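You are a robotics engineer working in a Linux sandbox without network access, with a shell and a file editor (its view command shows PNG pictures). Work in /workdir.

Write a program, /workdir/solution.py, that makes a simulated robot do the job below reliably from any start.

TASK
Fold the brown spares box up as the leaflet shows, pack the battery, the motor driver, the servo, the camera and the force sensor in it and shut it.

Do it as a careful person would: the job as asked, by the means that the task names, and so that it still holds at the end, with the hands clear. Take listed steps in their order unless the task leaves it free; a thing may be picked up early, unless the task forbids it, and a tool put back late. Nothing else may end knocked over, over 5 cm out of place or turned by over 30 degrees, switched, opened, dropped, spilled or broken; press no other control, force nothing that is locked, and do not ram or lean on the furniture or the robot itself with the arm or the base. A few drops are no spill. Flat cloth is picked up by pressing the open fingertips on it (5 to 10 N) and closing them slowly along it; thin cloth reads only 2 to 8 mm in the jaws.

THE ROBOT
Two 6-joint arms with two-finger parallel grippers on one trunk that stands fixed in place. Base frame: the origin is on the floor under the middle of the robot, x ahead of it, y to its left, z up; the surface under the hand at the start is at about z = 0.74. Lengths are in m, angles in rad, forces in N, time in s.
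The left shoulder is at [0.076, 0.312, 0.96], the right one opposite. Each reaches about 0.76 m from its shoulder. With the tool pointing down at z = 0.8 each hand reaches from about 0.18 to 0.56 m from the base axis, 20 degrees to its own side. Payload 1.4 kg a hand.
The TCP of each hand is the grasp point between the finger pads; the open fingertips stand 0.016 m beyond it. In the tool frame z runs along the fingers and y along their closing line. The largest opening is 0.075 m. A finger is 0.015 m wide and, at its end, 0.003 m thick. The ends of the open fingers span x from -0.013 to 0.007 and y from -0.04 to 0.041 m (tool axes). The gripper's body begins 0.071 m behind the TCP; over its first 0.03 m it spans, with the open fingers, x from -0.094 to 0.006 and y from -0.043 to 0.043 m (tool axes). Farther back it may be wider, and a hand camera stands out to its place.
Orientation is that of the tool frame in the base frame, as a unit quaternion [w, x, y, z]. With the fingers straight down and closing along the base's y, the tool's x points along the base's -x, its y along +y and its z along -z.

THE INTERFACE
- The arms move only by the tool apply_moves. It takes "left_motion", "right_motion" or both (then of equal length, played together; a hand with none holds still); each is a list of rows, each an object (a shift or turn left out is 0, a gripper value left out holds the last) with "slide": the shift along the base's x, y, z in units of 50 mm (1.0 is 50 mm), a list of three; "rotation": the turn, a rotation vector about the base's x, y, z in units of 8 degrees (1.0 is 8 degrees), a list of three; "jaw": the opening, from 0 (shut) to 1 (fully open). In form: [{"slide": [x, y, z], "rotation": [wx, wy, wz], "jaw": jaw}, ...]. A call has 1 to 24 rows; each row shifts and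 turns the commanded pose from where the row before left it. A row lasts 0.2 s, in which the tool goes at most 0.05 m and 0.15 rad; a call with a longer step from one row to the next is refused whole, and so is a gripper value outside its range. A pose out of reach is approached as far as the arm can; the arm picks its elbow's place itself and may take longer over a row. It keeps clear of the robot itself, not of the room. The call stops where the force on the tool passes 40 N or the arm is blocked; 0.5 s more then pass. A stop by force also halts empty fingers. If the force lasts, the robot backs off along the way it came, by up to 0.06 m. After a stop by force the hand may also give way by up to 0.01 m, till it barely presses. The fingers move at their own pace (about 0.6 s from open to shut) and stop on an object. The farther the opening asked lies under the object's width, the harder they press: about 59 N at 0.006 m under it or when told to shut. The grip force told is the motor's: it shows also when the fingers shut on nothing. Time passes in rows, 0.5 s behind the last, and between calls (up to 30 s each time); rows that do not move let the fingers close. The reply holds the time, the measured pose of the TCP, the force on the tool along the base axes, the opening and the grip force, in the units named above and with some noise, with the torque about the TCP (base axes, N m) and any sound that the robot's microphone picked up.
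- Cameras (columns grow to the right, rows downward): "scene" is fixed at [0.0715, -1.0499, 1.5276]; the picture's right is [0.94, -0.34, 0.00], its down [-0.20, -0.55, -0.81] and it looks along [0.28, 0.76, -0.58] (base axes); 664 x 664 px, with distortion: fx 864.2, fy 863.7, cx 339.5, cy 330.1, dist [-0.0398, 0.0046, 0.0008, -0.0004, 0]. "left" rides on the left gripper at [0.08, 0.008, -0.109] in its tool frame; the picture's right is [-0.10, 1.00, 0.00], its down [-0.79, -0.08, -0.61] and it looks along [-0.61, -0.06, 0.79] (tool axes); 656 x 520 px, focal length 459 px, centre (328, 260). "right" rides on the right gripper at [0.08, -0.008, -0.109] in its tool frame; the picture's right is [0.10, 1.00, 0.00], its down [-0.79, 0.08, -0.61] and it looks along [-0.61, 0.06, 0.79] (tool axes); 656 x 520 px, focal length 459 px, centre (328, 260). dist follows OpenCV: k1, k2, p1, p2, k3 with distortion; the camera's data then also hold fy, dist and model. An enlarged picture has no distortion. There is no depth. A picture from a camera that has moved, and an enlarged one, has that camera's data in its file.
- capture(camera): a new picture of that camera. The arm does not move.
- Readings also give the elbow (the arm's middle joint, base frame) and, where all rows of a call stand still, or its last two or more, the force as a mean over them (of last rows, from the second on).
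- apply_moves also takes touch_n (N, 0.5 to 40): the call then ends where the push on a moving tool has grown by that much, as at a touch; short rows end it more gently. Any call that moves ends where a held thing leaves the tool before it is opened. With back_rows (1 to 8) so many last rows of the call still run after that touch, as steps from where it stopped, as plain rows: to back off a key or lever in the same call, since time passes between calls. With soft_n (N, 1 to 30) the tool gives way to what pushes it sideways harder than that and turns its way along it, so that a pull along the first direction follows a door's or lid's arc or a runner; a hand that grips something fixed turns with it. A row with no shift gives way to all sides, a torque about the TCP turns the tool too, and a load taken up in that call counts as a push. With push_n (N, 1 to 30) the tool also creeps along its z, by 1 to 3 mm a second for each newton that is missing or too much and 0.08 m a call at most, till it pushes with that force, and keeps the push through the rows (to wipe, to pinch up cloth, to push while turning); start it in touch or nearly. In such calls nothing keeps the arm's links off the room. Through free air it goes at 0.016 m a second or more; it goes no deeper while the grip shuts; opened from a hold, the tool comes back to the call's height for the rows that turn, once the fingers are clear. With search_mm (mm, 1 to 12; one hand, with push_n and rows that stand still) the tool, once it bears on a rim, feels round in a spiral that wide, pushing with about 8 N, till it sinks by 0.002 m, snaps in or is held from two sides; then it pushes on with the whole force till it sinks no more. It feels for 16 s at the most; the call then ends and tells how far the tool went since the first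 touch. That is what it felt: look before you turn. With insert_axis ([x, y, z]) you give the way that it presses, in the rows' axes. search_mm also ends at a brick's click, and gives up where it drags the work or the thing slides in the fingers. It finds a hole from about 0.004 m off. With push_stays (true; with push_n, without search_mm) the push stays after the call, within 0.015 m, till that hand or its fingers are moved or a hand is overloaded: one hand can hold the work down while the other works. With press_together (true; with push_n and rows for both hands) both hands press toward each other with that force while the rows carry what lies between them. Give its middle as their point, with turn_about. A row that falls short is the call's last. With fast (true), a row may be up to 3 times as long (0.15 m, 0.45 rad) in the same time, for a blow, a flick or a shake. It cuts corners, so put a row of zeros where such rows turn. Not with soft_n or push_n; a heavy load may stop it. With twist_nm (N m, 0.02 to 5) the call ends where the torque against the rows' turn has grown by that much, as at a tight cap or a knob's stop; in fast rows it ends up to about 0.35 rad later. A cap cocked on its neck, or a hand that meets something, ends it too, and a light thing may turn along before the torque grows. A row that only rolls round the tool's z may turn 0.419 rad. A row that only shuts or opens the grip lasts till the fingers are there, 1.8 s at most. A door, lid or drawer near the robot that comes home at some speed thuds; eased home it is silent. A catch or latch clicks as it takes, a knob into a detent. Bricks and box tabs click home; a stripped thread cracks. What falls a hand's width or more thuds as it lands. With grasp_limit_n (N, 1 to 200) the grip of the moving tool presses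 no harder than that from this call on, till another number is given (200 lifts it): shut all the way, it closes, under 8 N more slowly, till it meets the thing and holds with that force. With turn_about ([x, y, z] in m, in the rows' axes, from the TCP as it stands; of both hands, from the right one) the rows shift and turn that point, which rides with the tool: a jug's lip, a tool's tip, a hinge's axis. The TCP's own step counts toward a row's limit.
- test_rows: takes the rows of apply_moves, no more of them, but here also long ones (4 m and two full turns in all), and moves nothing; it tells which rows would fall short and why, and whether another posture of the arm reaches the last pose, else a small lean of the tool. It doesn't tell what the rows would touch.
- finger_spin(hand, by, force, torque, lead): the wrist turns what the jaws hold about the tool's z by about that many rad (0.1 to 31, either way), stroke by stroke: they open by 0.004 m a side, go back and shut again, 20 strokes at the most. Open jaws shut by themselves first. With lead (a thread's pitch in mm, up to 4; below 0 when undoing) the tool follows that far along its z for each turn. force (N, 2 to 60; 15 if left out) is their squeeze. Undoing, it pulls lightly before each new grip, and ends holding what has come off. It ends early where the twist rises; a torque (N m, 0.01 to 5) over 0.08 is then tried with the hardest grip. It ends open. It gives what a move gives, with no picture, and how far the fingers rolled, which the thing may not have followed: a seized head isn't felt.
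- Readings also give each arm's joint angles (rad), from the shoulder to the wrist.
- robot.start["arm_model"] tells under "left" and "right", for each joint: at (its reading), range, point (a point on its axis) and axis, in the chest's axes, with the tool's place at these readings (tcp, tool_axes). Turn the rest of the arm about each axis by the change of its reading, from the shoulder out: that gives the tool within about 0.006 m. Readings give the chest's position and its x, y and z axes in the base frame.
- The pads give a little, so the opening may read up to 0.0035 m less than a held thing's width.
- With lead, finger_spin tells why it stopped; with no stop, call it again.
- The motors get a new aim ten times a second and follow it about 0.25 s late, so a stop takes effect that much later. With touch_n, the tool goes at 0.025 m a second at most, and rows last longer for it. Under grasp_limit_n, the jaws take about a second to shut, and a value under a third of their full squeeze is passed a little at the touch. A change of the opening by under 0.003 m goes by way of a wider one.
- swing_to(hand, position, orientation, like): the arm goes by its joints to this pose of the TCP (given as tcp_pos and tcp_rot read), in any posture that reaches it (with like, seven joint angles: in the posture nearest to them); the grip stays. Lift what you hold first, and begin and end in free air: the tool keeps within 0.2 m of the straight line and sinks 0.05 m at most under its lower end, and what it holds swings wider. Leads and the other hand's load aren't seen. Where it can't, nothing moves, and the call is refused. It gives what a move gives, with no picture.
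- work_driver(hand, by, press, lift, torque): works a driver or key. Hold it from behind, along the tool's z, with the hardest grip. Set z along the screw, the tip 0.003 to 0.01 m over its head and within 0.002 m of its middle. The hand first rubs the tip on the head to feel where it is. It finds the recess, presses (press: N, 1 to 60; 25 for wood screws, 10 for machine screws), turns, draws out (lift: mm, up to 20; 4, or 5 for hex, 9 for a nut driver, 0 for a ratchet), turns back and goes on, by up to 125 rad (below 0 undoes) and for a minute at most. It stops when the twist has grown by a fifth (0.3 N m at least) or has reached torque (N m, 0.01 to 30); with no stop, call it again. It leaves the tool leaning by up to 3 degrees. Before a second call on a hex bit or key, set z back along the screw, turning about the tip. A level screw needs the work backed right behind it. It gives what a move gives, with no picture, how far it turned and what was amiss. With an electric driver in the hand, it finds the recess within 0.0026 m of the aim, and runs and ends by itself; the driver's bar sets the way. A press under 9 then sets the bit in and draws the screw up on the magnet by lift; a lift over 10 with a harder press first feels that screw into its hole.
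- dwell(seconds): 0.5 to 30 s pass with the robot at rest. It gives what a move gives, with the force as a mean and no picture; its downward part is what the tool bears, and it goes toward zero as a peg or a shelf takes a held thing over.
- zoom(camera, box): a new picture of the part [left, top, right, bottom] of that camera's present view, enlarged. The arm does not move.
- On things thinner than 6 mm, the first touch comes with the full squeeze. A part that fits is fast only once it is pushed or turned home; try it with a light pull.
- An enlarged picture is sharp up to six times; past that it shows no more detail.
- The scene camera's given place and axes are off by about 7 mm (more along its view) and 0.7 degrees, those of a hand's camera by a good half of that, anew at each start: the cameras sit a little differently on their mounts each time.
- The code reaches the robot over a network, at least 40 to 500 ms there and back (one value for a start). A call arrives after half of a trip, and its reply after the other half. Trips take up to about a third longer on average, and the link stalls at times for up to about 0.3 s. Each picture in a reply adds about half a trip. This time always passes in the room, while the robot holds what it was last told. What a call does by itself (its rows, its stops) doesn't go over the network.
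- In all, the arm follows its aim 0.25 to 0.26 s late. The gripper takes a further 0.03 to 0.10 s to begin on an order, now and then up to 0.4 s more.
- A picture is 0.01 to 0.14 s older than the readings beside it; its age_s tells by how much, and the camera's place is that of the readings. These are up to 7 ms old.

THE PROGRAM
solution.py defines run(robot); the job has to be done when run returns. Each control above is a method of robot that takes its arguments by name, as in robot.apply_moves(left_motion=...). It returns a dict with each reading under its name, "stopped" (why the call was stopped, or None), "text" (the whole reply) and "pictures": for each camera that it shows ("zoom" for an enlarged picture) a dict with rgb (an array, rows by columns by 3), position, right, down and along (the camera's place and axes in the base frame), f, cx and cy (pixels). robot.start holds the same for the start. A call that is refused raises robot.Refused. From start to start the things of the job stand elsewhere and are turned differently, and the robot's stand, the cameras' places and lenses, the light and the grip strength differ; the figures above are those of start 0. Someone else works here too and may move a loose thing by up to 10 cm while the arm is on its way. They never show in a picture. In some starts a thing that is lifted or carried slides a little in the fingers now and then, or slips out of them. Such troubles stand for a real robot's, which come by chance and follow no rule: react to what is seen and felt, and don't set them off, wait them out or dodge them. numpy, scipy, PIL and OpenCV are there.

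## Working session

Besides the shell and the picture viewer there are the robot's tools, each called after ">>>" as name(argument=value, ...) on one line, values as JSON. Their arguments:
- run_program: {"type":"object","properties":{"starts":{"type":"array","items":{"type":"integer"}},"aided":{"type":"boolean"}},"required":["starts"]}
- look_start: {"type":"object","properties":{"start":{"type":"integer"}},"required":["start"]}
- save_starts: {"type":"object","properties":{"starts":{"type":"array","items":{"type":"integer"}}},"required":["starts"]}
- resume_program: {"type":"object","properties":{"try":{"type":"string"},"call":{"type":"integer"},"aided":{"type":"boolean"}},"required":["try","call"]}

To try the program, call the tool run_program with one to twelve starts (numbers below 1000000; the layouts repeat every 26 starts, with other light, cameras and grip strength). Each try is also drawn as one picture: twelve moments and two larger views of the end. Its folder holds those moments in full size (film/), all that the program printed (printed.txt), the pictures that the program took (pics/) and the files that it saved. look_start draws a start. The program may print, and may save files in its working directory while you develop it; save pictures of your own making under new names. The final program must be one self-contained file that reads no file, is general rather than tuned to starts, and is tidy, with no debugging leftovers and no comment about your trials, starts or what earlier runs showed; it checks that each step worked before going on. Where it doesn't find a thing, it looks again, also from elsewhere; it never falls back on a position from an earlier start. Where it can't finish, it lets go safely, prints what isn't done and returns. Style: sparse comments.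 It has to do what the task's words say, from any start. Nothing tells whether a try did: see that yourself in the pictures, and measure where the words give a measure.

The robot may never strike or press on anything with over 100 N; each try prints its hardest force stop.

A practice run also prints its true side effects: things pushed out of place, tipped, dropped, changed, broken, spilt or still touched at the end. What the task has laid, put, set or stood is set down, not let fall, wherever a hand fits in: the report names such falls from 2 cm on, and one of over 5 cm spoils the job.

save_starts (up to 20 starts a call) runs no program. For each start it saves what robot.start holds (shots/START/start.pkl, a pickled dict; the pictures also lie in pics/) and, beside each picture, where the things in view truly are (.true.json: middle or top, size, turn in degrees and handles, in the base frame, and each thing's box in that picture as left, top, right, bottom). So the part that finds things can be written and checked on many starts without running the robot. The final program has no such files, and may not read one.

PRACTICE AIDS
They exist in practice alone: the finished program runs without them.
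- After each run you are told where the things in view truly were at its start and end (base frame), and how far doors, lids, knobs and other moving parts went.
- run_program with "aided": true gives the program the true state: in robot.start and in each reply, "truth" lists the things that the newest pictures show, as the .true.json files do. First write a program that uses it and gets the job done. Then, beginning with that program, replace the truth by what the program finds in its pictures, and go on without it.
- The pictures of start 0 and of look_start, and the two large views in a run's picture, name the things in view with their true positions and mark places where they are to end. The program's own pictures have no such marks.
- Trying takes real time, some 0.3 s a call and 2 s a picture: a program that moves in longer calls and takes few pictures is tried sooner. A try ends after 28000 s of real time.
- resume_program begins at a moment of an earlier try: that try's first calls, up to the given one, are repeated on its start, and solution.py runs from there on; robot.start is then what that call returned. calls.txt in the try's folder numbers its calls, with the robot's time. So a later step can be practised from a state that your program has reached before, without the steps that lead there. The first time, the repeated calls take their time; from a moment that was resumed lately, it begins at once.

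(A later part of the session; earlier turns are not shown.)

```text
truly, parts that move: brown spares box lid flap turns from 90 (shut) to 0 (open) degrees: 0 at the start, 0 to 123.3 on the way, 86.4 at the end; brown spares box left lid wing turns from 90 (shut) to 0 (open) degrees: 0 at the start, 0 to 172 on the way, 100 at the end; brown spares box lid turns from 90 (shut) to 0 (open) degrees: 0 at the start, -0.5 to 93.3 on the way, 93.3 at the end; brown spares box right lid wing turns from 90 (shut) to 0 (open) degrees: 0 at the start, 0 to 172 on the way, 99.3 at the end; brown spares box left front ear turns from 90 (shut) to 0 (open) degrees: -0 at the start, -12.2 to 149.2 on the way, 89.6 at the end; brown spares box inner wall turns from 90 (shut) to 0 (open) degrees: 0 at the start, -0.1 to 122.5 on the way, 101.5 at the end; brown spares box left back ear turns from 90 (shut) to 0 (open) degrees: 0 at the start, -12.2 to 172 on the way, 89.4 at the end; brown spares box back wall turns from 90 (shut) to 0 (open) degrees: -0 at the start, -0.4 to 90.5 on the way, 87.5 at the end

start 71: the program ran to its end; ended at 990 s after 440 calls; force stops 2, the hardest at 40 N; side effects: none; picture: runs/085_start71/film.png
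truly, at the start (base frame, m): brown spares box middle [0.439, -0.128, 0.741], turned -19.0 degrees; battery middle [0.635, 0.249, 0.749], turned 17.0 degrees; brown spares box inside top [0.439, -0.127, 0.743], turned -19.0 degrees; motor driver middle [0.297, 0.029, 0.749], turned -88.0 degrees; servo middle [0.285, -0.361, 0.75], turned -25.0 degrees; camera middle [0.365, -0.432, 0.75], turned 134.0 degrees; force sensor middle [0.284, 0.207, 0.749], turned 24.0 degrees; brown spares box left front ear middle [0.293, -0.197, 0.741], turned to -0.0 degrees (shut 90.0, open 0.0); brown spares box front wall middle [0.403, -0.233, 0.741], turned to -0.0 degrees (shut 90.0, open 0.0); brown spares box left back ear middle [0.365, 0.014, 0.741], turned to 0.0 degrees (shut 90.0, open 0.0); brown spares box wall top middle [0.394, -0.259, 0.741], turned to -0.0 degrees (shut 90.0, open 0.0); brown spares box inner wall middle [0.385, -0.284, 0.741], turned to 0.0 degrees (shut 90.0, open 0.0); brown spares box left lid wing middle [0.41, 0.114, 0.741], turned to 0.0 degrees (shut 90.0, open 0.0); brown spares box left side middle [0.329, -0.091, 0.741], turned to 0.0 degrees (shut 90.0, open 0.0); brown spares box back wall middle [0.475, -0.024, 0.741], turned to -0.0 degrees (shut 90.0, open 0.0); brown spares box lid middle [0.509, 0.076, 0.741], turned to 0.0 degrees (shut 90.0, open 0.0)
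truly, at the end (base frame, m): brown spares box middle [0.383, -0.015, 0.741], turned 0.0 degrees; battery middle [0.419, 0.021, 0.752], turned 0.0 degrees; brown spares box inside top [0.383, -0.014, 0.743], turned 0.0 degrees; motor driver middle [0.384, -0.037, 0.752], turned -90.0 degrees; servo middle [0.335, 0.021, 0.753], turned 1.0 degrees; camera middle [0.43, -0.042, 0.753], turned 91.0 degrees; force sensor middle [0.332, -0.041, 0.752], turned 25.0 degrees; brown spares box wall top middle [0.383, -0.099, 0.79], turned to 80.0 degrees (shut 90.0, open 0.0); brown spares box left front ear middle [0.32, -0.099, 0.766], turned to 89.6 degrees (shut 90.0, open 0.0); brown spares box front wall middle [0.383, -0.102, 0.766], turned to 89.5 degrees (shut 90.0, open 0.0); brown spares box inner wall middle [0.383, -0.095, 0.767], turned to 99.0 degrees (shut 90.0, open 0.0); brown spares box lid flap middle [0.383, -0.091, 0.773], turned to 88.0 degrees (shut 90.0, open 0.0); brown spares box left back ear middle [0.317, 0.068, 0.766], turned to 89.4 degrees (shut 90.0, open 0.0); brown spares box back wall middle [0.382, 0.072, 0.766], turned to 87.3 degrees (shut 90.0, open 0.0); brown spares box left lid wing middle [0.298, -0.012, 0.773], turned to 99.3 degrees (shut 90.0, open 0.0); brown spares box left side middle [0.291, -0.016, 0.766], turned to 89.1 degrees (shut 90.0, open 0.0)
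truly, parts that move: brown spares box left front ear turns from 90 (shut) to 0 (open) degrees: -0 at the start, -16.1 to 145.4 on the way, 89.6 at the end; brown spares box front wall turns from 90 (shut) to 0 (open) degrees: -0 at the start, -0.2 to 91.5 on the way, 89.5 at the end; brown spares box left back ear turns from 90 (shut) to 0 (open) degrees: 0 at the start, -16.1 to 172 on the way, 89.4 at the end; brown spares box wall top turns from 90 (shut) to 0 (open) degrees: -0 at the start, -1.4 to 82 on the way, 80 at the end; brown spares box inner wall turns from 90 (shut) to 0 (open) degrees: 0 at the start, -0.1 to 120.5 on the way, 99 at the end; brown spares box left lid wing turns from 90 (shut) to 0 (open) degrees: 0 at the start, 0 to 172 on the way, 99.3 at the end; brown spares box left side turns from 90 (shut) to 0 (open) degrees: 0 at the start, 0 to 142 on the way, 89.1 at the end; brown spares box back wall turns from 90 (shut) to 0 (open) degrees: -0 at the start, -0.4 to 90.6 on the way, 87.3 at the end

start 67: the program ran to its end; ended at 1093 s after 455 calls; force stops 1, the hardest at 40 N; side effects: none; picture: runs/085_start67/film.png
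truly, at the start (base frame, m): brown spares box middle [0.451, -0.12, 0.741], turned 11.0 degrees; battery middle [0.486, 0.326, 0.749], turned -126.0 degrees; brown spares box inside top [0.451, -0.118, 0.743], turned 11.0 degrees; motor driver middle [0.518, 0.244, 0.749], turned 60.0 degrees; servo middle [0.561, -0.354, 0.75], turned 102.0 degrees; camera middle [0.484, -0.401, 0.75], turned -113.0 degrees; force sensor middle [0.682, 0.232, 0.749], turned 113.0 degrees; brown spares box left side middle [0.337, -0.142, 0.741], turned to -0.0 degrees (shut 90.0, open 0.0); brown spares box left front ear middle [0.359, -0.252, 0.741], turned to -0.0 degrees (shut 90.0, open 0.0); brown spares box left back ear middle [0.316, -0.034, 0.741], turned to 0.0 degrees (shut 90.0, open 0.0); brown spares box front wall middle [0.472, -0.229, 0.741], turned to -0.0 degrees (shut 90.0, open 0.0); brown spares box wall top middle [0.477, -0.256, 0.741], turned to -0.0 degrees (shut 90.0, open 0.0); brown spares box back wall middle [0.43, -0.011, 0.741], turned to -0.0 degrees (shut 90.0, open 0.0); brown spares box inner wall middle [0.482, -0.282, 0.741], turned to -0.0 degrees (shut 90.0, open 0.0); brown spares box left lid wing middle [0.305, 0.075, 0.741], turned to 0.0 degrees (shut 90.0, open 0.0); brown spares box lid flap middle [0.39, 0.191, 0.741], turned to 0.0 degrees (shut 90.0, open 0.0)
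truly, at the end (base frame, m): brown spares box middle [0.413, -0.021, 0.741], turned 1.0 degrees; battery middle [0.445, 0.016, 0.752], turned -178.0 degrees; brown spares box inside top [0.413, -0.019, 0.743], turned 1.0 degrees; motor driver middle [0.418, -0.052, 0.752], turned -89.0 degrees; servo middle [0.377, 0.011, 0.753], turned -179.0 degrees; camera middle [0.46, -0.047, 0.753], turned -88.0 degrees; force sensor middle [0.375, -0.049, 0.752], turned 129.0 degrees; brown spares box left front ear middle [0.351, -0.105, 0.766], turned to 89.6 degrees (shut 90.0, open 0.0); brown spares box wall top middle [0.414, -0.105, 0.79], turned to 79.3 degrees (shut 90.0, open 0.0); brown spares box front wall middle [0.414, -0.108, 0.766], turned to 89.5 degrees (shut 90.0, open 0.0); brown spares box inner wall middle [0.414, -0.101, 0.767], turned to 99.7 degrees (shut 90.0, open 0.0); brown spares box lid flap middle [0.414, -0.096, 0.772], turned to 87.6 degrees (shut 90.0, open 0.0); brown spares box left back ear middle [0.347, 0.061, 0.766], turned to 89.6 degrees (shut 90.0, open 0.0); brown spares box back wall middle [0.412, 0.067, 0.766], turned to 87.4 degrees (shut 90.0, open 0.0); brown spares box right back ear middle [0.477, 0.063, 0.766], turned to 89.6 degrees (shut 90.0, open 0.0); brown spares box left side middle [0.321, -0.022, 0.766], turned to 89.1 degrees (shut 90.0, open 0.0)
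truly, parts that move: brown spares box left side turns from 90 (shut) to 0 (open) degrees: -0 at the start, -0 to 134.6 on the way, 89.1 at the end; brown spares box left front ear turns from 90 (shut) to 0 (open) degrees: -0 at the start, -0.9 to 147.9 on the way, 89.6 at the end; brown spares box left back ear turns from 90 (shut) to 0 (open) degrees: 0 at the start, -0.9 to 172 on the way, 89.6 at the end; brown spares box front wall turns from 90 (shut) to 0 (open) degrees: -0 at the start, -0.4 to 91.6 on the way, 89.5 at the end; brown spares box wall top turns from 90 (shut) to 0 (open) degrees: -0 at the start, -0.8 to 81.6 on the way, 79.3 at the end; brown spares box back wall turns from 90 (shut) to 0 (open) degrees: -0 at the start, -0.7 to 90.6 on the way, 87.4 at the end; brown spares box inner wall turns from 90 (shut) to 0 (open) degrees: -0 at the start, -0.1 to 122.4 on the way, 99.7 at the end; brown spares box left lid wing turns from 90 (shut) to 0 (open) degrees: 0 at the start, 0 to 172 on the way, 99.6 at the end

start 68: the program ran to its end; ended at 1100 s after 498 calls; force stops 6, the hardest at 40 N; side effects: none; picture: runs/085_start68/film.png
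truly, at the start (base frame, m): brown spares box middle [0.377, -0.073, 0.741], turned 23.0 degrees; battery middle [0.489, 0.241, 0.749], turned 20.0 degrees; brown spares box inside top [0.377, -0.071, 0.743], turned 23.0 degrees; motor driver middle [0.4, 0.298, 0.749], turned 77.0 degrees; servo middle [0.384, -0.351, 0.75], turned -92.0 degrees; camera middle [0.577, -0.411, 0.75], turned 176.0 degrees; force sensor middle [0.481, 0.319, 0.749], turned -98.0 degrees; brown spares box left side middle [0.271, -0.119, 0.741], turned to 0.0 degrees (shut 90.0, open 0.0); brown spares box left front ear middle [0.316, -0.222, 0.741], turned to -0.0 degrees (shut 90.0, open 0.0); brown spares box front wall middle [0.421, -0.175, 0.741], turned to -0.0 degrees (shut 90.0, open 0.0); brown spares box left back ear middle [0.228, -0.017, 0.741], turned to 0.0 degrees (shut 90.0, open 0.0); brown spares box wall top middle [0.432, -0.2, 0.741], turned to -0.0 degrees (shut 90.0, open 0.0); brown spares box back wall middle [0.334, 0.029, 0.741], turned to -0.0 degrees (shut 90.0, open 0.0); brown spares box inner wall middle [0.443, -0.225, 0.741], turned to -0.0 degrees (shut 90.0, open 0.0); brown spares box lid middle [0.292, 0.126, 0.741], turned to -0.0 degrees (shut 90.0, open 0.0); brown spares box left lid wing middle [0.194, 0.087, 0.741], turned to 0.0 degrees (shut 90.0, open 0.0)
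truly, at the end (base frame, m): brown spares box middle [0.383, -0.02, 0.741], turned 1.0 degrees; battery middle [0.416, 0.016, 0.752], turned 2.0 degrees; brown spares box inside top [0.383, -0.019, 0.743], turned 1.0 degrees; motor driver middle [0.393, -0.045, 0.752], turned 93.0 degrees; servo middle [0.337, 0.014, 0.753], turned -178.0 degrees; camera middle [0.433, -0.046, 0.753], turned -89.0 degrees; force sensor middle [0.334, -0.043, 0.752], turned 22.0 degrees; brown spares box wall top middle [0.385, -0.104, 0.79], turned to 80.7 degrees (shut 90.0, open 0.0); brown spares box left front ear middle [0.322, -0.105, 0.766], turned to 89.6 degrees (shut 90.0, open 0.0); brown spares box front wall middle [0.385, -0.107, 0.766], turned to 89.5 degrees (shut 90.0, open 0.0); brown spares box inner wall middle [0.385, -0.1, 0.767], turned to 98.3 degrees (shut 90.0, open 0.0); brown spares box lid flap middle [0.384, -0.096, 0.772], turned to 87.7 degrees (shut 90.0, open 0.0); brown spares box left back ear middle [0.316, 0.061, 0.766], turned to 89.5 degrees (shut 90.0, open 0.0); brown spares box back wall middle [0.381, 0.067, 0.766], turned to 87.3 degrees (shut 90.0, open 0.0); brown spares box left side middle [0.291, -0.023, 0.766], turned to 89.1 degrees (shut 90.0, open 0.0); brown spares box lid middle [0.382, -0.013, 0.791], turned to 91.7 degrees (shut 90.0, open 0.0)
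truly, parts that move: brown spares box left side turns from 90 (shut) to 0 (open) degrees: 0 at the start, 0 to 141 on the way, 89.1 at the end; brown spares box left front ear turns from 90 (shut) to 0 (open) degrees: -0 at the start, -13.5 to 148 on the way, 89.6 at the end; brown spares box front wall turns from 90 (shut) to 0 (open) degrees: -0 at the start, -0.2 to 91.1 on the way, 89.5 at the end; brown spares box left back ear turns from 90 (shut) to 0 (open) degrees: 0 at the start, -13.5 to 172 on the way, 89.5 at the end; brown spares box wall top turns from 90 (shut) to 0 (open) degrees: -0 at the start, -0.4 to 83.6 on the way, 80.7 at the end; brown spares box back wall turns from 90 (shut) to 0 (open) degrees: -0 at the start, -0.6 to 90.6 on the way, 87.3 at the end; brown spares box inner wall turns from 90 (shut) to 0 (open) degrees: -0 at the start, -0 to 122.9 on the way, 98.3 at the end; brown spares box lid turns from 90 (shut) to 0 (open) degrees: -0 at the start, -0.9 to 91.7 on the way, 91.7 at the end

start 69: the program ran to its end; ended at 1265 s after 505 calls; force stops 0; side effects: none; picture: runs/085_start69/film.png
truly, at the start (base frame, m): brown spares box middle [0.454, -0.093, 0.741], turned 33.0 degrees; battery middle [0.4, 0.306, 0.749], turned -160.0 degrees; brown spares box inside top [0.453, -0.092, 0.743], turned 33.0 degrees; motor driver middle [0.549, 0.275, 0.749], turned -176.0 degrees; servo middle [0.699, -0.293, 0.75], turned -63.0 degrees; camera middle [0.379, -0.36, 0.75], turned -106.0 degrees; force sensor middle [0.378, 0.397, 0.749], turned -128.0 degrees; brown spares box left back ear middle [0.298, -0.062, 0.741], turned to 0.0 degrees (shut 90.0, open 0.0); brown spares box left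 side middle [0.357, -0.155, 0.741], turned to 0.0 degrees (shut 90.0, open 0.0); brown spares box back wall middle [0.395, 0.0, 0.741], turned to -0.0 degrees (shut 90.0, open 0.0); brown spares box left lid wing middle [0.247, 0.035, 0.741], turned to 0.0 degrees (shut 90.0, open 0.0); brown spares box left front ear middle [0.418, -0.25, 0.741], turned to -0.0 degrees (shut 90.0, open 0.0); brown spares box lid middle [0.338, 0.089, 0.741], turned to -0.0 degrees (shut 90.0, open 0.0); brown spares box front wall middle [0.514, -0.186, 0.741], turned to -0.0 degrees (shut 90.0, open 0.0); brown spares box wall top middle [0.529, -0.21, 0.741], turned to -0.0 degrees (shut 90.0, open 0.0); brown spares box right back ear middle [0.492, 0.062, 0.741], turned to 0.0 degrees (shut 90.0, open 0.0)
truly, at the end (base frame, m): brown spares box middle [0.379, -0.018, 0.741], turned 1.0 degrees; battery middle [0.411, 0.018, 0.752], turned -178.0 degrees; brown spares box inside top [0.379, -0.016, 0.743], turned 1.0 degrees; motor driver middle [0.382, -0.045, 0.752], turned -88.0 degrees; servo middle [0.338, 0.02, 0.753], turned 84.0 degrees; camera middle [0.432, -0.042, 0.753], turned -88.0 degrees; force sensor middle [0.329, -0.044, 0.752], turned -127.0 degrees; brown spares box wall top middle [0.381, -0.101, 0.79], turned to 79.0 degrees (shut 90.0, open 0.0); brown spares box left front ear middle [0.318, -0.102, 0.766], turned to 89.6 degrees (shut 90.0, open 0.0); brown spares box front wall middle [0.381, -0.105, 0.766], turned to 89.5 degrees (shut 90.0, open 0.0); brown spares box inner wall middle [0.381, -0.097, 0.767], turned to 100.0 degrees (shut 90.0, open 0.0); brown spares box lid flap middle [0.381, -0.093, 0.772], turned to 87.7 degrees (shut 90.0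, open 0.0); brown spares box left back ear middle [0.313, 0.064, 0.766], turned to 89.5 degrees (shut 90.0, open 0.0); brown spares box back wall middle [0.378, 0.07, 0.766], turned to 87.4 degrees (shut 90.0, open 0.0); brown spares box left side middle [0.288, -0.02, 0.766], turned to 89.1 degrees (shut 90.0, open 0.0); brown spares box left lid wing middle [0.296, -0.016, 0.772], turned to 100.1 degrees (shut 90.0, open 0.0)
truly, parts that move: brown spares box left back ear turns from 90 (shut) to 0 (open) degrees: 0 at the start, -3.5 to 172 on the way, 89.5 at the end; brown spares box left side turns from 90 (shut) to 0 (open) degrees: 0 at the start, 0 to 136.2 on the way, 89.1 at the end; brown spares box back wall turns from 90 (shut) to 0 (open) degrees: -0 at the start, -0.4 to 90.5 on the way, 87.4 at the end; brown spares box left lid wing turns from 90 (shut) to 0 (open) degrees: 0 at the start, 0 to 172 on the way, 100.1 at the end; brown spares box left front ear turns from 90 (shut) to 0 (open) degrees: -0 at the start, -3.5 to 146.7 on the way, 89.6 at the end; brown spares box lid turns from 90 (shut) to 0 (open) degrees: -0 at the start, -0.4 to 91.8 on the way, 91.8 at the end; brown spares box front wall turns from 90 (shut) to 0 (open) degrees: -0 at the start, -0.2 to 91.2 on the way, 89.5 at the end; brown spares box wall top turns from 90 (shut) to 0 (open) degrees: -0 at the start, -1.5 to 81.4 on the way, 79 at the end

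start 70: the program ran to its end; ended at 1103 s after 458 calls; force stops 0; side effects: none; picture: runs/085_start70/film.png
truly, at the start (base frame, m): brown spares box middle [0.532, 0.075, 0.741], turned 3.0 degrees; battery middle [0.427, 0.544, 0.749], turned -83.0 degrees; brown spares box inside top [0.532, 0.077, 0.743], turned 3.0 degrees; motor driver middle [0.476, 0.459, 0.749], turned -19.0 degrees; servo middle [0.344, -0.106, 0.75], turned 133.0 degrees; camera middle [0.357, -0.183, 0.75], turned 39.0 degrees; force sensor middle [0.342, 0.528, 0.749], turned -47.0 degrees; brown spares box left front ear middle [0.422, -0.043, 0.741], turned to -0.0 degrees (shut 90.0, open 0.0); brown spares box left side middle [0.416, 0.069, 0.741], turned to 0.0 degrees (shut 90.0, open 0.0); brown spares box left back ear middle [0.411, 0.179, 0.741], turned to 0.0 degrees (shut 90.0, open 0.0); brown spares box front wall middle [0.537, -0.036, 0.741], turned to -0.0 degrees (shut 90.0, open 0.0); brown spares box wall top middle [0.539, -0.063, 0.741], turned to -0.0 degrees (shut 90.0, open 0.0); brown spares box inner wall middle [0.54, -0.09, 0.741], turned to 0.0 degrees (shut 90.0, open 0.0); brown spares box back wall middle [0.526, 0.186, 0.741], turned to -0.0 degrees (shut 90.0, open 0.0); brown spares box lid flap middle [0.516, 0.392, 0.741], turned to 0.0 degrees (shut 90.0, open 0.0); brown spares box left lid wing middle [0.415, 0.289, 0.741], turned to 0.0 degrees (shut 90.0, open 0.0)
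truly, at the end (base frame, m): brown spares box middle [0.386, 0.007, 0.741], turned 1.0 degrees; battery middle [0.421, 0.045, 0.752], turned -179.0 degrees; brown spares box inside top [0.386, 0.009, 0.743], turned 1.0 degrees; motor driver middle [0.388, -0.01, 0.752], turned -89.0 degrees; servo middle [0.346, 0.042, 0.753], turned -178.0 degrees; camera middle [0.436, -0.018, 0.753], turned 90.0 degrees; force sensor middle [0.332, -0.016, 0.752], turned -46.0 degrees; brown spares box left back ear middle [0.32, 0.09, 0.766], turned to 89.4 degrees (shut 90.0, open 0.0); brown spares box wall top middle [0.387, -0.076, 0.79], turned to 77.2 degrees (shut 90.0, open 0.0); brown spares box back wall middle [0.385, 0.095, 0.766], turned to 87.3 degrees (shut 90.0, open 0.0); brown spares box left front ear middle [0.325, -0.077, 0.766], turned to 89.6 degrees (shut 90.0, open 0.0); brown spares box front wall middle [0.387, -0.08, 0.766], turned to 89.6 degrees (shut 90.0, open 0.0); brown spares box inner wall middle [0.387, -0.073, 0.767], turned to 101.7 degrees (shut 90.0, open 0.0); brown spares box lid middle [0.386, 0.014, 0.791], turned to 91.4 degrees (shut 90.0, open 0.0); brown spares box left side middle [0.294, 0.006, 0.766], turned to 89.8 degrees (shut 90.0, open 0.0); brown spares box right side middle [0.478, 0.008, 0.766], turned to 89.0 degrees (shut 90.0, open 0.0)
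truly, parts that move: brown spares box left front ear turns from 90 (shut) to 0 (open) degrees: -0 at the start, -3.2 to 145.5 on the way, 89.6 at the end; brown spares box left side turns from 90 (shut) to 0 (open) degrees: 0 at the start, 0 to 136.1 on the way, 89.8 at the end; brown spares box left back ear turns from 90 (shut) to 0 (open) degrees: 0 at the start, -3.2 to 172 on the way, 89.4 at the end; brown spares box front wall turns from 90 (shut) to 0 (open) degrees: -0 at the start, -0.4 to 91.7 on the way, 89.6 at the end; brown spares box wall top turns from 90 (shut) to 0 (open) degrees: -0 at the start, -1 to 80.1 on the way, 77.2 at the end; brown spares box inner wall turns from 90 (shut) to 0 (open) degrees: 0 at the start, -0.1 to 119.4 on the way, 101.7 at the end; brown spares box back wall turns from 90 (shut) to 0 (open) degrees: -0 at the start, -0.5 to 90.6 on the way, 87.3 at the end; brown spares box lid flap turns from 90 (shut) to 0 (open) degrees: 0 at the start, 0 to 121.3 on the way, 88 at the end

start 73: the program ran to its end; ended at 1014 s after 471 calls; force stops 0; side effects: none; picture: runs/085_start73/film.png
truly, at the start (base frame, m): brown spares box middle [0.541, -0.19, 0.741], turned 8.0 degrees; battery middle [0.35, -0.026, 0.749], turned 81.0 degrees; brown spares box inside top [0.541, -0.189, 0.743], turned 8.0 degrees; motor driver middle [0.45, 0.25, 0.749], turned 72.0 degrees; servo middle [0.413, -0.406, 0.75], turned -82.0 degrees; camera middle [0.355, -0.334, 0.75], turned -168.0 degrees; brown spares box left lid wing middle [0.407, 0.012, 0.741], turned to 0.0 degrees (shut 90.0, open 0.0); brown spares box lid flap middle [0.498, 0.124, 0.741], turned to 0.0 degrees (shut 90.0, open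 0.0); brown spares box lid middle [0.512, 0.024, 0.741], turned to 0.0 degrees (shut 90.0, open 0.0); brown spares box left back ear middle [0.412, -0.097, 0.741], turned to 0.0 degrees (shut 90.0, open 0.0); brown spares box left side middle [0.427, -0.206, 0.741], turned to 0.0 degrees (shut 90.0, open 0.0); brown spares box back wall middle [0.526, -0.081, 0.741], turned to -0.0 degrees (shut 90.0, open 0.0); brown spares box left front ear middle [0.442, -0.318, 0.741], turned to -0.0 degrees (shut 90.0, open 0.0); brown spares box right lid wing middle [0.616, 0.041, 0.741], turned to 0.0 degrees (shut 90.0, open 0.0); brown spares box front wall middle [0.556, -0.3, 0.741], turned to -0.0 degrees (shut 90.0, open 0.0); brown spares box right back ear middle [0.64, -0.066, 0.741], turned to 0.0 degrees (shut 90.0, open 0.0)
truly, at the end (base frame, m): brown spares box middle [0.415, -0.003, 0.741], turned 1.0 degrees; battery middle [0.45, 0.036, 0.752], turned 1.0 degrees; brown spares box inside top [0.415, -0.001, 0.743], turned 1.0 degrees; motor driver middle [0.424, -0.028, 0.752], turned -90.0 degrees; servo middle [0.371, 0.032, 0.753], turned -179.0 degrees; camera middle [0.468, -0.029, 0.753], turned -89.0 degrees; force sensor middle [0.368, -0.031, 0.752], turned 82.0 degrees; brown spares box left front ear middle [0.353, -0.087, 0.766], turned to 89.6 degrees (shut 90.0, open 0.0); brown spares box wall top middle [0.416, -0.086, 0.79], turned to 77.9 degrees (shut 90.0, open 0.0); brown spares box left back ear middle [0.349, 0.08, 0.766], turned to 89.4 degrees (shut 90.0, open 0.0); brown spares box front wall middle [0.416, -0.089, 0.766], turned to 89.5 degrees (shut 90.0, open 0.0); brown spares box back wall middle [0.414, 0.085, 0.766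], turned to 87.3 degrees (shut 90.0, open 0.0); brown spares box inner wall middle [0.416, -0.082, 0.767], turned to 101.1 degrees (shut 90.0, open 0.0); brown spares box lid flap middle [0.416, -0.078, 0.774], turned to 88.1 degrees (shut 90.0, open 0.0); brown spares box right back ear middle [0.479, 0.082, 0.766], turned to 89.5 degrees (shut 90.0, open 0.0); brown spares box left side middle [0.323, -0.004, 0.766], turned to 89.0 degrees (shut 90.0, open 0.0)
truly, parts that move: brown spares box left lid wing turns from 90 (shut) to 0 (open) degrees: 0 at the start, 0 to 172 on the way, 99.7 at the end; brown spares box lid flap turns from 90 (shut) to 0 (open) degrees: 0 at the start, 0 to 124 on the way, 88.1 at the end; brown spares box lid turns from 90 (shut) to 0 (open) degrees: 0 at the start, -0.5 to 91.3 on the way, 91.3 at the end; brown spares box left back ear turns from 90 (shut) to 0 (open) degrees: 0 at the start, -10.8 to 172 on the way, 89.4 at the end; brown spares box left side turns from 90 (shut) to 0 (open) degrees: 0 at the start, 0 to 139.7 on the way, 89 at the end; brown spares box back wall turns from 90 (shut) to 0 (open) degrees: -0 at the start, -0.5 to 90.5 on the way, 87.3 at the end; brown spares box left front ear turns from 90 (shut) to 0 (open) degrees: -0 at the start, -10.8 to 148.8 on the way, 89.6 at the end; brown spares box right lid wing turns from 90 (shut) to 0 (open) degrees: 0 at the start, 0 to 172 on the way, 99.5 at the end

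start 74: the program ran to its end; ended at 1289 s after 522 calls; force stops 2, the hardest at 40 N; side effects: none; picture: runs/085_start74/film.png
truly, at the start (base frame, m): brown spares box middle [0.506, -0.008, 0.741], turned 58.0 degrees; battery middle [0.633, 0.359, 0.749], turned -11.0 degrees; brown spares box inside top [0.504, -0.008, 0.743], turned 58.0 degrees; motor driver middle [0.424, 0.322, 0.749], turned 109.0 degrees; servo middle [0.445, -0.287, 0.75], turned -2.0 degrees; camera middle [0.334, -0.313, 0.75], turned 9.0 degrees; force sensor middle [0.546, 0.471, 0.749], turned 0.0 degrees; brown spares box right lid wing middle [0.377, 0.198, 0.741], turned to 0.0 degrees (shut 90.0, open 0.0); brown spares box left back ear middle [0.351, -0.047, 0.741], turned to 0.0 degrees (shut 90.0, open 0.0); brown spares box left side middle [0.444, -0.106, 0.741], turned to 0.0 degrees (shut 90.0, open 0.0); brown spares box right back ear middle [0.475, 0.148, 0.741], turned to 0.0 degrees (shut 90.0, open 0.0); brown spares box left lid wing middle [0.264, 0.02, 0.741], turned to 0.0 degrees (shut 90.0, open 0.0); brown spares box lid middle [0.323, 0.107, 0.741], turned to -0.0 degrees (shut 90.0, open 0.0); brown spares box lid flap middle [0.238, 0.162, 0.741], turned to -0.0 degrees (shut 90.0, open 0.0); brown spares box back wall middle [0.412, 0.051, 0.741], turned to -0.0 degrees (shut 90.0, open 0.0); brown spares box left front ear middle [0.539, -0.166, 0.741], turned to -0.0 degrees (shut 90.0, open 0.0)
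truly, at the end (base frame, m): brown spares box middle [0.384, -0.012, 0.741], turned 2.0 degrees; battery middle [0.419, 0.023, 0.752], turned 2.0 degrees; brown spares box inside top [0.384, -0.011, 0.743], turned 2.0 degrees; motor driver middle [0.388, -0.035, 0.752], turned 92.0 degrees; servo middle [0.342, 0.022, 0.753], turned 3.0 degrees; camera middle [0.443, -0.037, 0.753], turned 92.0 degrees; force sensor middle [0.341, -0.041, 0.752], turned 2.0 degrees; brown spares box wall top middle [0.387, -0.096, 0.79], turned to 80.0 degrees (shut 90.0, open 0.0); brown spares box left front ear middle [0.325, -0.098, 0.766], turned to 89.6 degrees (shut 90.0, open 0.0); brown spares box left back ear middle [0.316, 0.068, 0.766], turned to 89.6 degrees (shut 90.0, open 0.0); brown spares box back wall middle [0.381, 0.075, 0.766], turned to 87.4 degrees (shut 90.0, open 0.0); brown spares box front wall middle [0.388, -0.099, 0.766], turned to 89.5 degrees (shut 90.0, open 0.0); brown spares box lid flap middle [0.387, -0.088, 0.772], turned to 87.7 degrees (shut 90.0, open 0.0); brown spares box inner wall middle [0.387, -0.092, 0.767], turned to 99.1 degrees (shut 90.0, open 0.0); brown spares box right back ear middle [0.446, 0.073, 0.766], turned to 89.6 degrees (shut 90.0, open 0.0); brown spares box lid middle [0.384, -0.005, 0.791], turned to 91.8 degrees (shut 90.0, open 0.0)
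truly, parts that move: brown spares box right lid wing turns from 90 (shut) to 0 (open) degrees: 0 at the start, -0.2 to 172 on the way, 100.1 at the end; brown spares box left back ear turns from 90 (shut) to 0 (open) degrees: 0 at the start, -7.9 to 172 on the way, 89.6 at the end; brown spares box left side turns from 90 (shut) to 0 (open) degrees: 0 at the start, 0 to 138.4 on the way, 89.1 at the end; brown spares box right back ear turns from 90 (shut) to 0 (open) degrees: 0 at the start, -23.5 to 172.1 on the way, 89.6 at the end; brown spares box left lid wing turns from 90 (shut) to 0 (open) degrees: 0 at the start, 0 to 169.5 on the way, 98.1 at the end; brown spares box lid turns from 90 (shut) to 0 (open) degrees: -0 at the start, -0.5 to 91.8 on the way, 91.8 at the end; brown spares box lid flap turns from 90 (shut) to 0 (open) degrees: -0 at the start, -0 to 123 on the way, 87.7 at the end; brown spares box back wall turns from 90 (shut) to 0 (open) degrees: -0 at the start, -0.5 to 90.6 on the way, 87.4 at the end

start 75: the program ran to its end; ended at 1077 s after 475 calls; force stops 1, the hardest at 40 N; side effects: none; picture: runs/085_start75/film.png
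truly, at the start (base frame, m): brown spares box middle [0.489, -0.053, 0.741], turned -5.0 degrees; battery middle [0.705, 0.239, 0.749], turned -147.0 degrees; brown spares box inside top [0.489, -0.051, 0.743], turned -5.0 degrees; motor driver middle [0.336, 0.229, 0.749], turned -151.0 degrees; servo middle [0.316, -0.078, 0.75], turned 102.0 degrees; camera middle [0.381, -0.28, 0.75], turned 143.0 degrees; force sensor middle [0.421, 0.333, 0.749], turned -55.0 degrees; brown spares box left front ear middle [0.364, -0.155, 0.741], turned to -0.0 degrees (shut 90.0, open 0.0); brown spares box left side middle [0.374, -0.043, 0.741], turned to 0.0 degrees (shut 90.0, open 0.0); brown spares box front wall middle [0.479, -0.163, 0.741], turned to -0.0 degrees (shut 90.0, open 0.0); brown spares box wall top middle [0.477, -0.19, 0.741], turned to -0.0 degrees (shut 90.0, open 0.0); brown spares box left lid wing middle [0.403, 0.175, 0.741], turned to 0.0 degrees (shut 90.0, open 0.0); brown spares box inner wall middle [0.475, -0.217, 0.741], turned to 0.0 degrees (shut 90.0, open 0.0); brown spares box left back ear middle [0.384, 0.067, 0.741], turned to 0.0 degrees (shut 90.0, open 0.0); brown spares box lid middle [0.508, 0.163, 0.741], turned to 0.0 degrees (shut 90.0, open 0.0); brown spares box back wall middle [0.499, 0.058, 0.741], turned to -0.0 degrees (shut 90.0, open 0.0)
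truly, at the end (base frame, m): brown spares box middle [0.38, -0.019, 0.741], turned 1.0 degrees; battery middle [0.415, 0.018, 0.752], turned -177.0 degrees; brown spares box inside top [0.379, -0.017, 0.743], turned 1.0 degrees; motor driver middle [0.383, -0.036, 0.752], turned 91.0 degrees; servo middle [0.339, 0.016, 0.753], turned -177.0 degrees; camera middle [0.43, -0.043, 0.753], turned -178.0 degrees; force sensor middle [0.331, -0.046, 0.752], turned -24.0 degrees; brown spares box wall top middle [0.381, -0.102, 0.79], turned to 79.5 degrees (shut 90.0, open 0.0); brown spares box left front ear middle [0.319, -0.103, 0.766], turned to 89.6 degrees (shut 90.0, open 0.0); brown spares box front wall middle [0.381, -0.105, 0.766], turned to 89.5 degrees (shut 90.0, open 0.0); brown spares box lid flap middle [0.381, -0.094, 0.774], turned to 88.1 degrees (shut 90.0, open 0.0); brown spares box inner wall middle [0.381, -0.098, 0.767], turned to 99.5 degrees (shut 90.0, open 0.0); brown spares box left back ear middle [0.313, 0.064, 0.765], turned to 89.4 degrees (shut 90.0, open 0.0); brown spares box back wall middle [0.378, 0.069, 0.766], turned to 87.3 degrees (shut 90.0, open 0.0); brown spares box right back ear middle [0.443, 0.066, 0.766], turned to 89.5 degrees (shut 90.0, open 0.0); brown spares box left lid wing middle [0.295, -0.017, 0.773], turned to 99.3 degrees (shut 90.0, open 0.0)
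truly, parts that move: brown spares box left front ear turns from 90 (shut) to 0 (open) degrees: -0 at the start, -6.7 to 146.5 on the way, 89.6 at the end; brown spares box left side turns from 90 (shut) to 0 (open) degrees: 0 at the start, -0.2 to 137.8 on the way, 89.9 at the end; brown spares box front wall turns from 90 (shut) to 0 (open) degrees: -0 at the start, -0.2 to 90.8 on the way, 89.5 at the end; brown spares box wall top turns from 90 (shut) to 0 (open) degrees: -0 at the start, -0.8 to 82.2 on the way, 79.5 at the end; brown spares box left lid wing turns from 90 (shut) to 0 (open) degrees: 0 at the start, 0 to 172 on the way, 99.3 at the end; brown spares box inner wall turns from 90 (shut) to 0 (open) degrees: 0 at the start, -0.1 to 121.3 on the way, 99.5 at the end; brown spares box left back ear turns from 90 (shut) to 0 (open) degrees: 0 at the start, -6.7 to 172.1 on the way, 89.4 at the end; brown spares box lid turns from 90 (shut) to 0 (open) degrees: 0 at the start, -0.5 to 91.2 on the way, 91.2 at the end

start 76: the program ran to its end; ended at 1115 s after 485 calls; force stops 0; side effects: none; picture: runs/085_start76/film.png
truly, at the start (base frame, m): brown spares box middle [0.393, -0.016, 0.741], turned 30.0 degrees; battery middle [0.25, 0.351, 0.749], turned -24.0 degrees; brown spares box inside top [0.392, -0.014, 0.743], turned 30.0 degrees; motor driver middle [0.333, 0.411, 0.749], turned 12.0 degrees; servo middle [0.354, -0.263, 0.75], turned 141.0 degrees; camera middle [0.231, -0.284, 0.75], turned 178.0 degrees; force sensor middle [0.554, 0.15, 0.749], turned -1.0 degrees; brown spares box left side middle [0.293, -0.074, 0.741], turned to 0.0 degrees (shut 90.0, open 0.0); brown spares box right lid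 wing middle [0.373, 0.227, 0.741], turned to 0.0 degrees (shut 90.0, open 0.0); brown spares box lid middle [0.284, 0.171, 0.741], turned to 0.0 degrees (shut 90.0, open 0.0); brown spares box left front ear middle [0.35, -0.171, 0.741], turned to -0.0 degrees (shut 90.0, open 0.0); brown spares box right back ear middle [0.437, 0.138, 0.741], turned to 0.0 degrees (shut 90.0, open 0.0); brown spares box back wall middle [0.337, 0.08, 0.741], turned to -0.0 degrees (shut 90.0, open 0.0); brown spares box front wall middle [0.449, -0.111, 0.741], turned to -0.0 degrees (shut 90.0, open 0.0); brown spares box lid flap middle [0.233, 0.258, 0.741], turned to 0.0 degrees (shut 90.0, open 0.0); brown spares box wall top middle [0.462, -0.135, 0.741], turned to -0.0 degrees (shut 90.0, open 0.0)
truly, at the end (base frame, m): brown spares box middle [0.394, -0.019, 0.741], turned -4.0 degrees; battery middle [0.435, 0.015, 0.752], turned 177.0 degrees; brown spares box inside top [0.394, -0.017, 0.743], turned -4.0 degrees; motor driver middle [0.398, -0.042, 0.752], turned -93.0 degrees; servo middle [0.358, 0.016, 0.753], turned 178.0 degrees; camera middle [0.449, -0.049, 0.753], turned -92.0 degrees; force sensor middle [0.345, -0.042, 0.752], turned -35.0 degrees; brown spares box wall top middle [0.388, -0.102, 0.79], turned to 77.7 degrees (shut 90.0, open 0.0); brown spares box left front ear middle [0.326, -0.098, 0.766], turned to 89.6 degrees (shut 90.0, open 0.0); brown spares box front wall middle [0.388, -0.106, 0.766], turned to 89.5 degrees (shut 90.0, open 0.0); brown spares box inner wall middle [0.388, -0.099, 0.767], turned to 101.3 degrees (shut 90.0, open 0.0); brown spares box lid flap middle [0.389, -0.094, 0.77], turned to 87.0 degrees (shut 90.0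, open 0.0); brown spares box left back ear middle [0.335, 0.069, 0.766], turned to 89.6 degrees (shut 90.0, open 0.0); brown spares box back wall middle [0.4, 0.068, 0.766], turned to 87.4 degrees (shut 90.0, open 0.0); brown spares box right back ear middle [0.464, 0.06, 0.766], turned to 89.6 degrees (shut 90.0, open 0.0); brown spares box lid middle [0.394, -0.012, 0.789], turned to 92.6 degrees (shut 90.0, open 0.0)
truly, parts that move: brown spares box left side turns from 90 (shut) to 0 (open) degrees: 0 at the start, 0 to 141 on the way, 89.2 at the end; brown spares box right lid wing turns from 90 (shut) to 0 (open) degrees: 0 at the start, 0 to 172 on the way, 100.1 at the end; brown spares box lid turns from 90 (shut) to 0 (open) degrees: 0 at the start, -0.5 to 92.6 on the way, 92.6 at the end; brown spares box left front ear turns from 90 (shut) to 0 (open) degrees: -0 at the start, -13.4 to 147.4 on the way, 89.6 at the end; brown spares box right back ear turns from 90 (shut) to 0 (open) degrees: 0 at the start, -16.7 to 172 on the way, 89.6 at the end; brown spares box back wall turns from 90 (shut) to 0 (open) degrees: -0 at the start, -0.6 to 90.5 on the way, 87.4 at the end; brown spares box front wall turns from 90 (shut) to 0 (open) degrees: -0 at the start, -0.1 to 91.5 on the way, 89.5 at the end; brown spares box lid flap turns from 90 (shut) to 0 (open) degrees: 0 at the start, 0 to 123.8 on the way, 87 at the end
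```

```bash
cd /workdir; grep -a -n "STOPPED\|REACH\|^Stopped\|^The box\|Error\|TOW" runs/085_*/log.txt | sed 's/runs.085_start//; s/log.txt://; s/the force on the tool passed its limit at//; s/(the readings.*//' | cut -c1-150
```

```text
46/376:STOPPED stopped in row 3 (left hand):  40 N 
46/559:STOPPED stopped in row 4 (right hand): the held thing left the tool; the commanded pose is now the measured one
46/607:STOPPED stopped in row 4 (left hand): the held thing left the tool; the commanded pose is now the measured one
46/633:TOWTEST 0
46/738:The box is folded, packed and shut.
61/282:STOPPED stopped in row 3 (left hand):  40 N 
61/453:STOPPED an arm fell short
61/471:STOPPED an arm fell short
61/489:STOPPED an arm fell short
61/505:STOPPED an arm fell short
61/523:STOPPED an arm fell short
61/541:STOPPED an arm fell short
61/557:STOPPED an arm fell short
61/561:Stopped, as the battery would not go in. Not done: pack the parts, shut the box.
67/19:STOPPED stopped in row 1 (left hand): the held thing left the tool; the commanded pose is now the measured one
67/602:The box is folded, packed and shut.
68/340:STOPPED stopped in row 3 (left hand):  40 N 
68/353:STOPPED stopped in row 3 (left hand):  40 N 
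68/379:STOPPED stopped in row 3 (left hand):  40 N 
68/392:STOPPED stopped in row 3 (left hand):  40 N 
68/403:STOPPED stopped in row 2 (left hand):  40 N 
68/672:The box is folded, packed and shut.
69/670:The box is folded, packed and shut.
70/455:STOPPED the box has moved
70/526:TOWTEST 0
70/594:The box is folded, packed and shut.
71/301:STOPPED stopped in row 2 (left hand):  40 N 
71/524:TOWTEST 1
71/598:The box is folded, packed and shut.
72/70:STOPPED an arm fell short
72/87:STOPPED an arm fell short
72/327:STOPPED stopped in row 2 (left hand):  40 N 
72/637:The box is folded, packed and shut.
73/551:TOWTEST 1
73/623:The box is folded, packed and shut.
74/352:STOPPED stopped in row 2 (left hand):  40 N 
74/678:The box is folded, packed and shut.
75/65:STOPPED stopped in row 3 (left hand):  40 N 
75/515:STOPPED the box has moved
75/590:TOWTEST 0
75/660:The box is folded, packed and shut.
76/144:STOPPED the box has moved
76/644:The box is folded, packed and shut.
```

```bash
cd /workdir; W=200 ./sl 085_start61 440 475; echo; W=200 ./sl 085_start68 328 356; echo;  W=200 ./sl 085_start72 62 90
```

```text
#320 t829 l -14,61,234 d 0,5,-0 F -5,6,-12 w2.2 | box 383,-26,-4 flap=2 bw=90
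#322 t835 l -14,263,145 d 1,0,1 F -1,0,1 w74.8 | flap=37
#323 t836 l -14,263,195 d 1,0,-2 F 1,0,-2 w74.8 |
#324 t838 r -2,2,43 d 1,-2,-1 F 3,1,-2 w74.9 | box 383,-27,-4
#325 t846 r -73,-324,260 d 2,-0,1 F 3,0,2 w74.9 | lid=-0 bw=36
#326 t850 l -64,126,91 d 1,-2,1 F 0,0,1 w74.8 |
  #327 fit 300/373 box 386,-25,-3.1 bw=35~1(36) lid=2~1(-0) flap=36~8(37)
#328 t857 l -167,508,49 d 0,1,0 F -1,-2,1 w74.8 |
pick battery left [258.83 496.78] 40.0 {'turned': 0, 'span': np.float64(33.0), 'pitch': -12, 'sway': 0, 'opening': np.float64(57.0)}
   !! 330 ["left hand out of reach, approached as far as the arm can: row 5 (row 5: the arm would meet the robot's body; short by 0.004 m and 0.0 rad)"]
#330 t860 l -157,514,16 d 0,0,0 F -1,0,2 w56.8 |
STOPPED an arm fell short
#331 t864 l -157,514,120 d -1,1,-1 F 0,-0,-2 w74.5 r -66,-329,261 d -0,-0,0 F 0,0,0 w74.9 |
#332 t864 l -157,514,120 d 0,1,-1 F -1,-0,-2 w74.5 |
#333 t866 r -66,-329,261 d -1,-0,-0 F 2,-0,1 w74.9 |
#334 t872 r -14,-116,131 d -2,-1,1 F -2,-1,1 w74.9 |
  #335 fit 211/247 box 390,-25,-3.3
#336 t881 r -71,-329,260 d -0,-0,-2 F 2,-0,1 w74.9 |
#337 t886 l -65,126,90 d -0,-2,2 F 0,0,1 w74.5 |
  #338 fit 299/376 box 385,-26,-3.1 bw=35~1(36)
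#340 t895 l -132,419,111 d 0,-1,1 F 0,1,1 w74.5 |
#342 t899 l -162,509,49 d 1,-1,0 F 2,1,0 w74.5 |
pick battery left [258.51 496.77] 40.0 {'turned': 0, 'span': np.float64(33.0), 'pitch': -12, 'sway': 0, 'opening': np.float64(57.0)}
   !! 344 ["left hand out of reach, approached as far as the arm can: row 4 (row 4: the arm would meet the robot's body; short by 0.007 m and 0.0 rad)"]
#344 t901 l -156,514,18 d 0,0,0 F 0,-1,1 w56.6 |
STOPPED an arm fell short
#345 t905 l -156,514,120 d -0,-1,-3 F 1,1,-1 w74.7 r -68,-329,258 d -0,0,-0 F -0,-1,-0 w74.9 |
#346 t906 l -156,514,120 d 0,-0,-2 F 1,-1,-1 w74.7 |
#347 t907 r -68,-329,258 d -0,0,-0 F -1,-0,-0 w74.9 |
#348 t914 r -14,-116,131 d -0,1,1 F -1,-0,-0 w74.9 |

#256 t583 l 39,232,3 d -12,1,-0 F 0,-0,7 w74.5 r 13,-52,3 d 1,1,-1 F -2,1,9 w74.6 | box 383,-8,4
#257 t584 l 4,238,3 d -6,-0,-0 F 0,-0,8 w74.8 r 4,-47,3 d 1,1,-1 F 2,4,13 w74.5 | box 383,-9,4
#258 t587 l -5,239,93 d 0,-1,-2 F -0,0,-1 w74.8 r 3,-46,93 d -1,1,-3 F -0,-0,-1 w74.6 |
  #259 fit 220/266 box 381,-9,3.2
#261 t595 l -95,230,30 d -1,2,-2 F 2,-1,-2 w74.8 |
  #262 fit 101/104 box 378,-15,3.1
#263 t598 l -95,230,2 d -2,1,-1 F 2,-0,23 w74.3 |
   !! 264 ['row 3 (left hand):  passed its limit at 40 N
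#264 t599 l -98,232,1 d 0,0,0 F -0,-1,4 w64.9 | box 382,-8,4
STOPPED row 3 (left hand):  passed its limit at 40 N
#265 t604 l -98,232,120 d -0,1,-1 F -0,1,-1 w74.4 r -96,-352,199 d -0,0,0 F 0,0,-0 w74.6 | box 383,-9,4
#266 t604 l -98,232,120 d -0,1,-1 F 0,-0,-2 w74.4 |
#267 t605 r -96,-352,199 d -0,0,0 F 0,-1,-0 w74.6 |
#268 t608 l -53,104,131 d 1,1,1 F -2,1,2 w74.4 |
  #269 fit 264/310 box 379,-12,3.4
#270 t611 l -95,230,29 d -2,-0,-1 F 1,-1,-2 w74.4 |
  #271 fit 115/123 box 379,-14,3.1
#272 t614 l -95,230,2 d -4,1,-1 F 3,-2,20 w73.9 |
   !! 273 ['row 3 (left hand):  passed its limit at 40 N
#273 t616 l -102,230,1 d 0,0,0 F -0,-1,5 w58.9 | box 381,-8,4
STOPPED row 3 (left hand):  passed its limit at 40 N
#274 t620 l -102,230,120 d 1,2,-1 F 1,-0,-3 w75.1 r -98,-353,199 d 0,-0,0 F -0,-0,-1 w74.6 | box 383,-8,3
#275 t621 l -102,230,120 d -0,2,-1 F 1,1,-2 w75.1 |
#276 t621 r -98,-353,199 d 0,-0,0 F -1,-1,-0 w74.6 |

Q rest 14 a=14 r0 w75 F-2,-2 toe83,37 d-0,-1 box0
hold left 11 0.034 3 6 75
#65 t159 l 55,55,43 d 1,-0,1 F -4,1,1 w74.9 | box 410,24,4
  #66 fit 151/154 box 400,23,3.7
#67 t162 l 55,55,3 d -1,1,-3 F 5,1,17 w74.7 |
#68 t163 l 55,55,3 d -2,2,-4 F 5,2,20 w74.7 |
   !! 69 ['right hand out of reach, approached as far as the arm can: row 17 (row 17: the arm would meet the other arm; short by 0.008 m and 0.0 rad)']
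#69 t168 r -111,-22,218 d 0,0,0 F 2,4,2 w75.0 |
STOPPED an arm fell short
   !! 70 ['left hand out of reach, approached as far as the arm can: row 2 (row 2: the arm would meet the other arm; short by 0.004 m and 0.0 rad)']
#70 t169 l 53,57,-1 d 0,0,0 F 4,1,22 w74.7 r -111,-22,218 d 0,0,0 F -1,-0,-1 w75.0 |
#71 t173 l 53,57,120 d -4,14,-19 F 2,-1,-1 w74.7 r -111,-22,218 d 0,0,0 F 0,0,-1 w75.0 | box 409,27,4
#72 t174 l 53,57,120 d -0,2,-0 F 6,-2,-2 w74.7 |
#73 t175 r -111,-22,218 d 0,0,0 F -0,0,-1 w75.0 |
#75 t181 r -65,-97,131 d 1,-2,1 F 0,-1,2 w75.0 |
  #76 fit 338/347 box 401,26,3.5
hold left 11 0.035 3 6 75
#78 t191 l 55,55,43 d 2,2,1 F -4,2,-0 w74.7 |
  #79 fit 151/156 box 398,23,3.7
#80 t194 l 55,55,3 d 0,4,-2 F 6,2,18 w74.8 | box 408,27,4
#81 t195 l 55,55,3 d -1,4,-4 F 5,3,21 w74.8 |
   !! 82 ['right hand out of reach, approached as far as the arm can: row 17 (row 17: the arm would meet the other arm; short by 0.006 m and 0.0 rad)']
#82 t200 r -107,-23,220 d 0,0,0 F 1,0,2 w75.0 |
STOPPED an arm fell short
#83 t204 l 54,59,120 d -4,11,-21 F -1,-0,-1 w75.0 r -107,-23,220 d -0,-0,-0 F -0,0,1 w75.0 | box 407,29,4
#84 t205 l 54,59,120 d 1,2,0 F 0,0,-2 w75.0 |
#85 t206 r -107,-23,220 d -0,-0,-0 F -0,0,0 w75.0 |
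```

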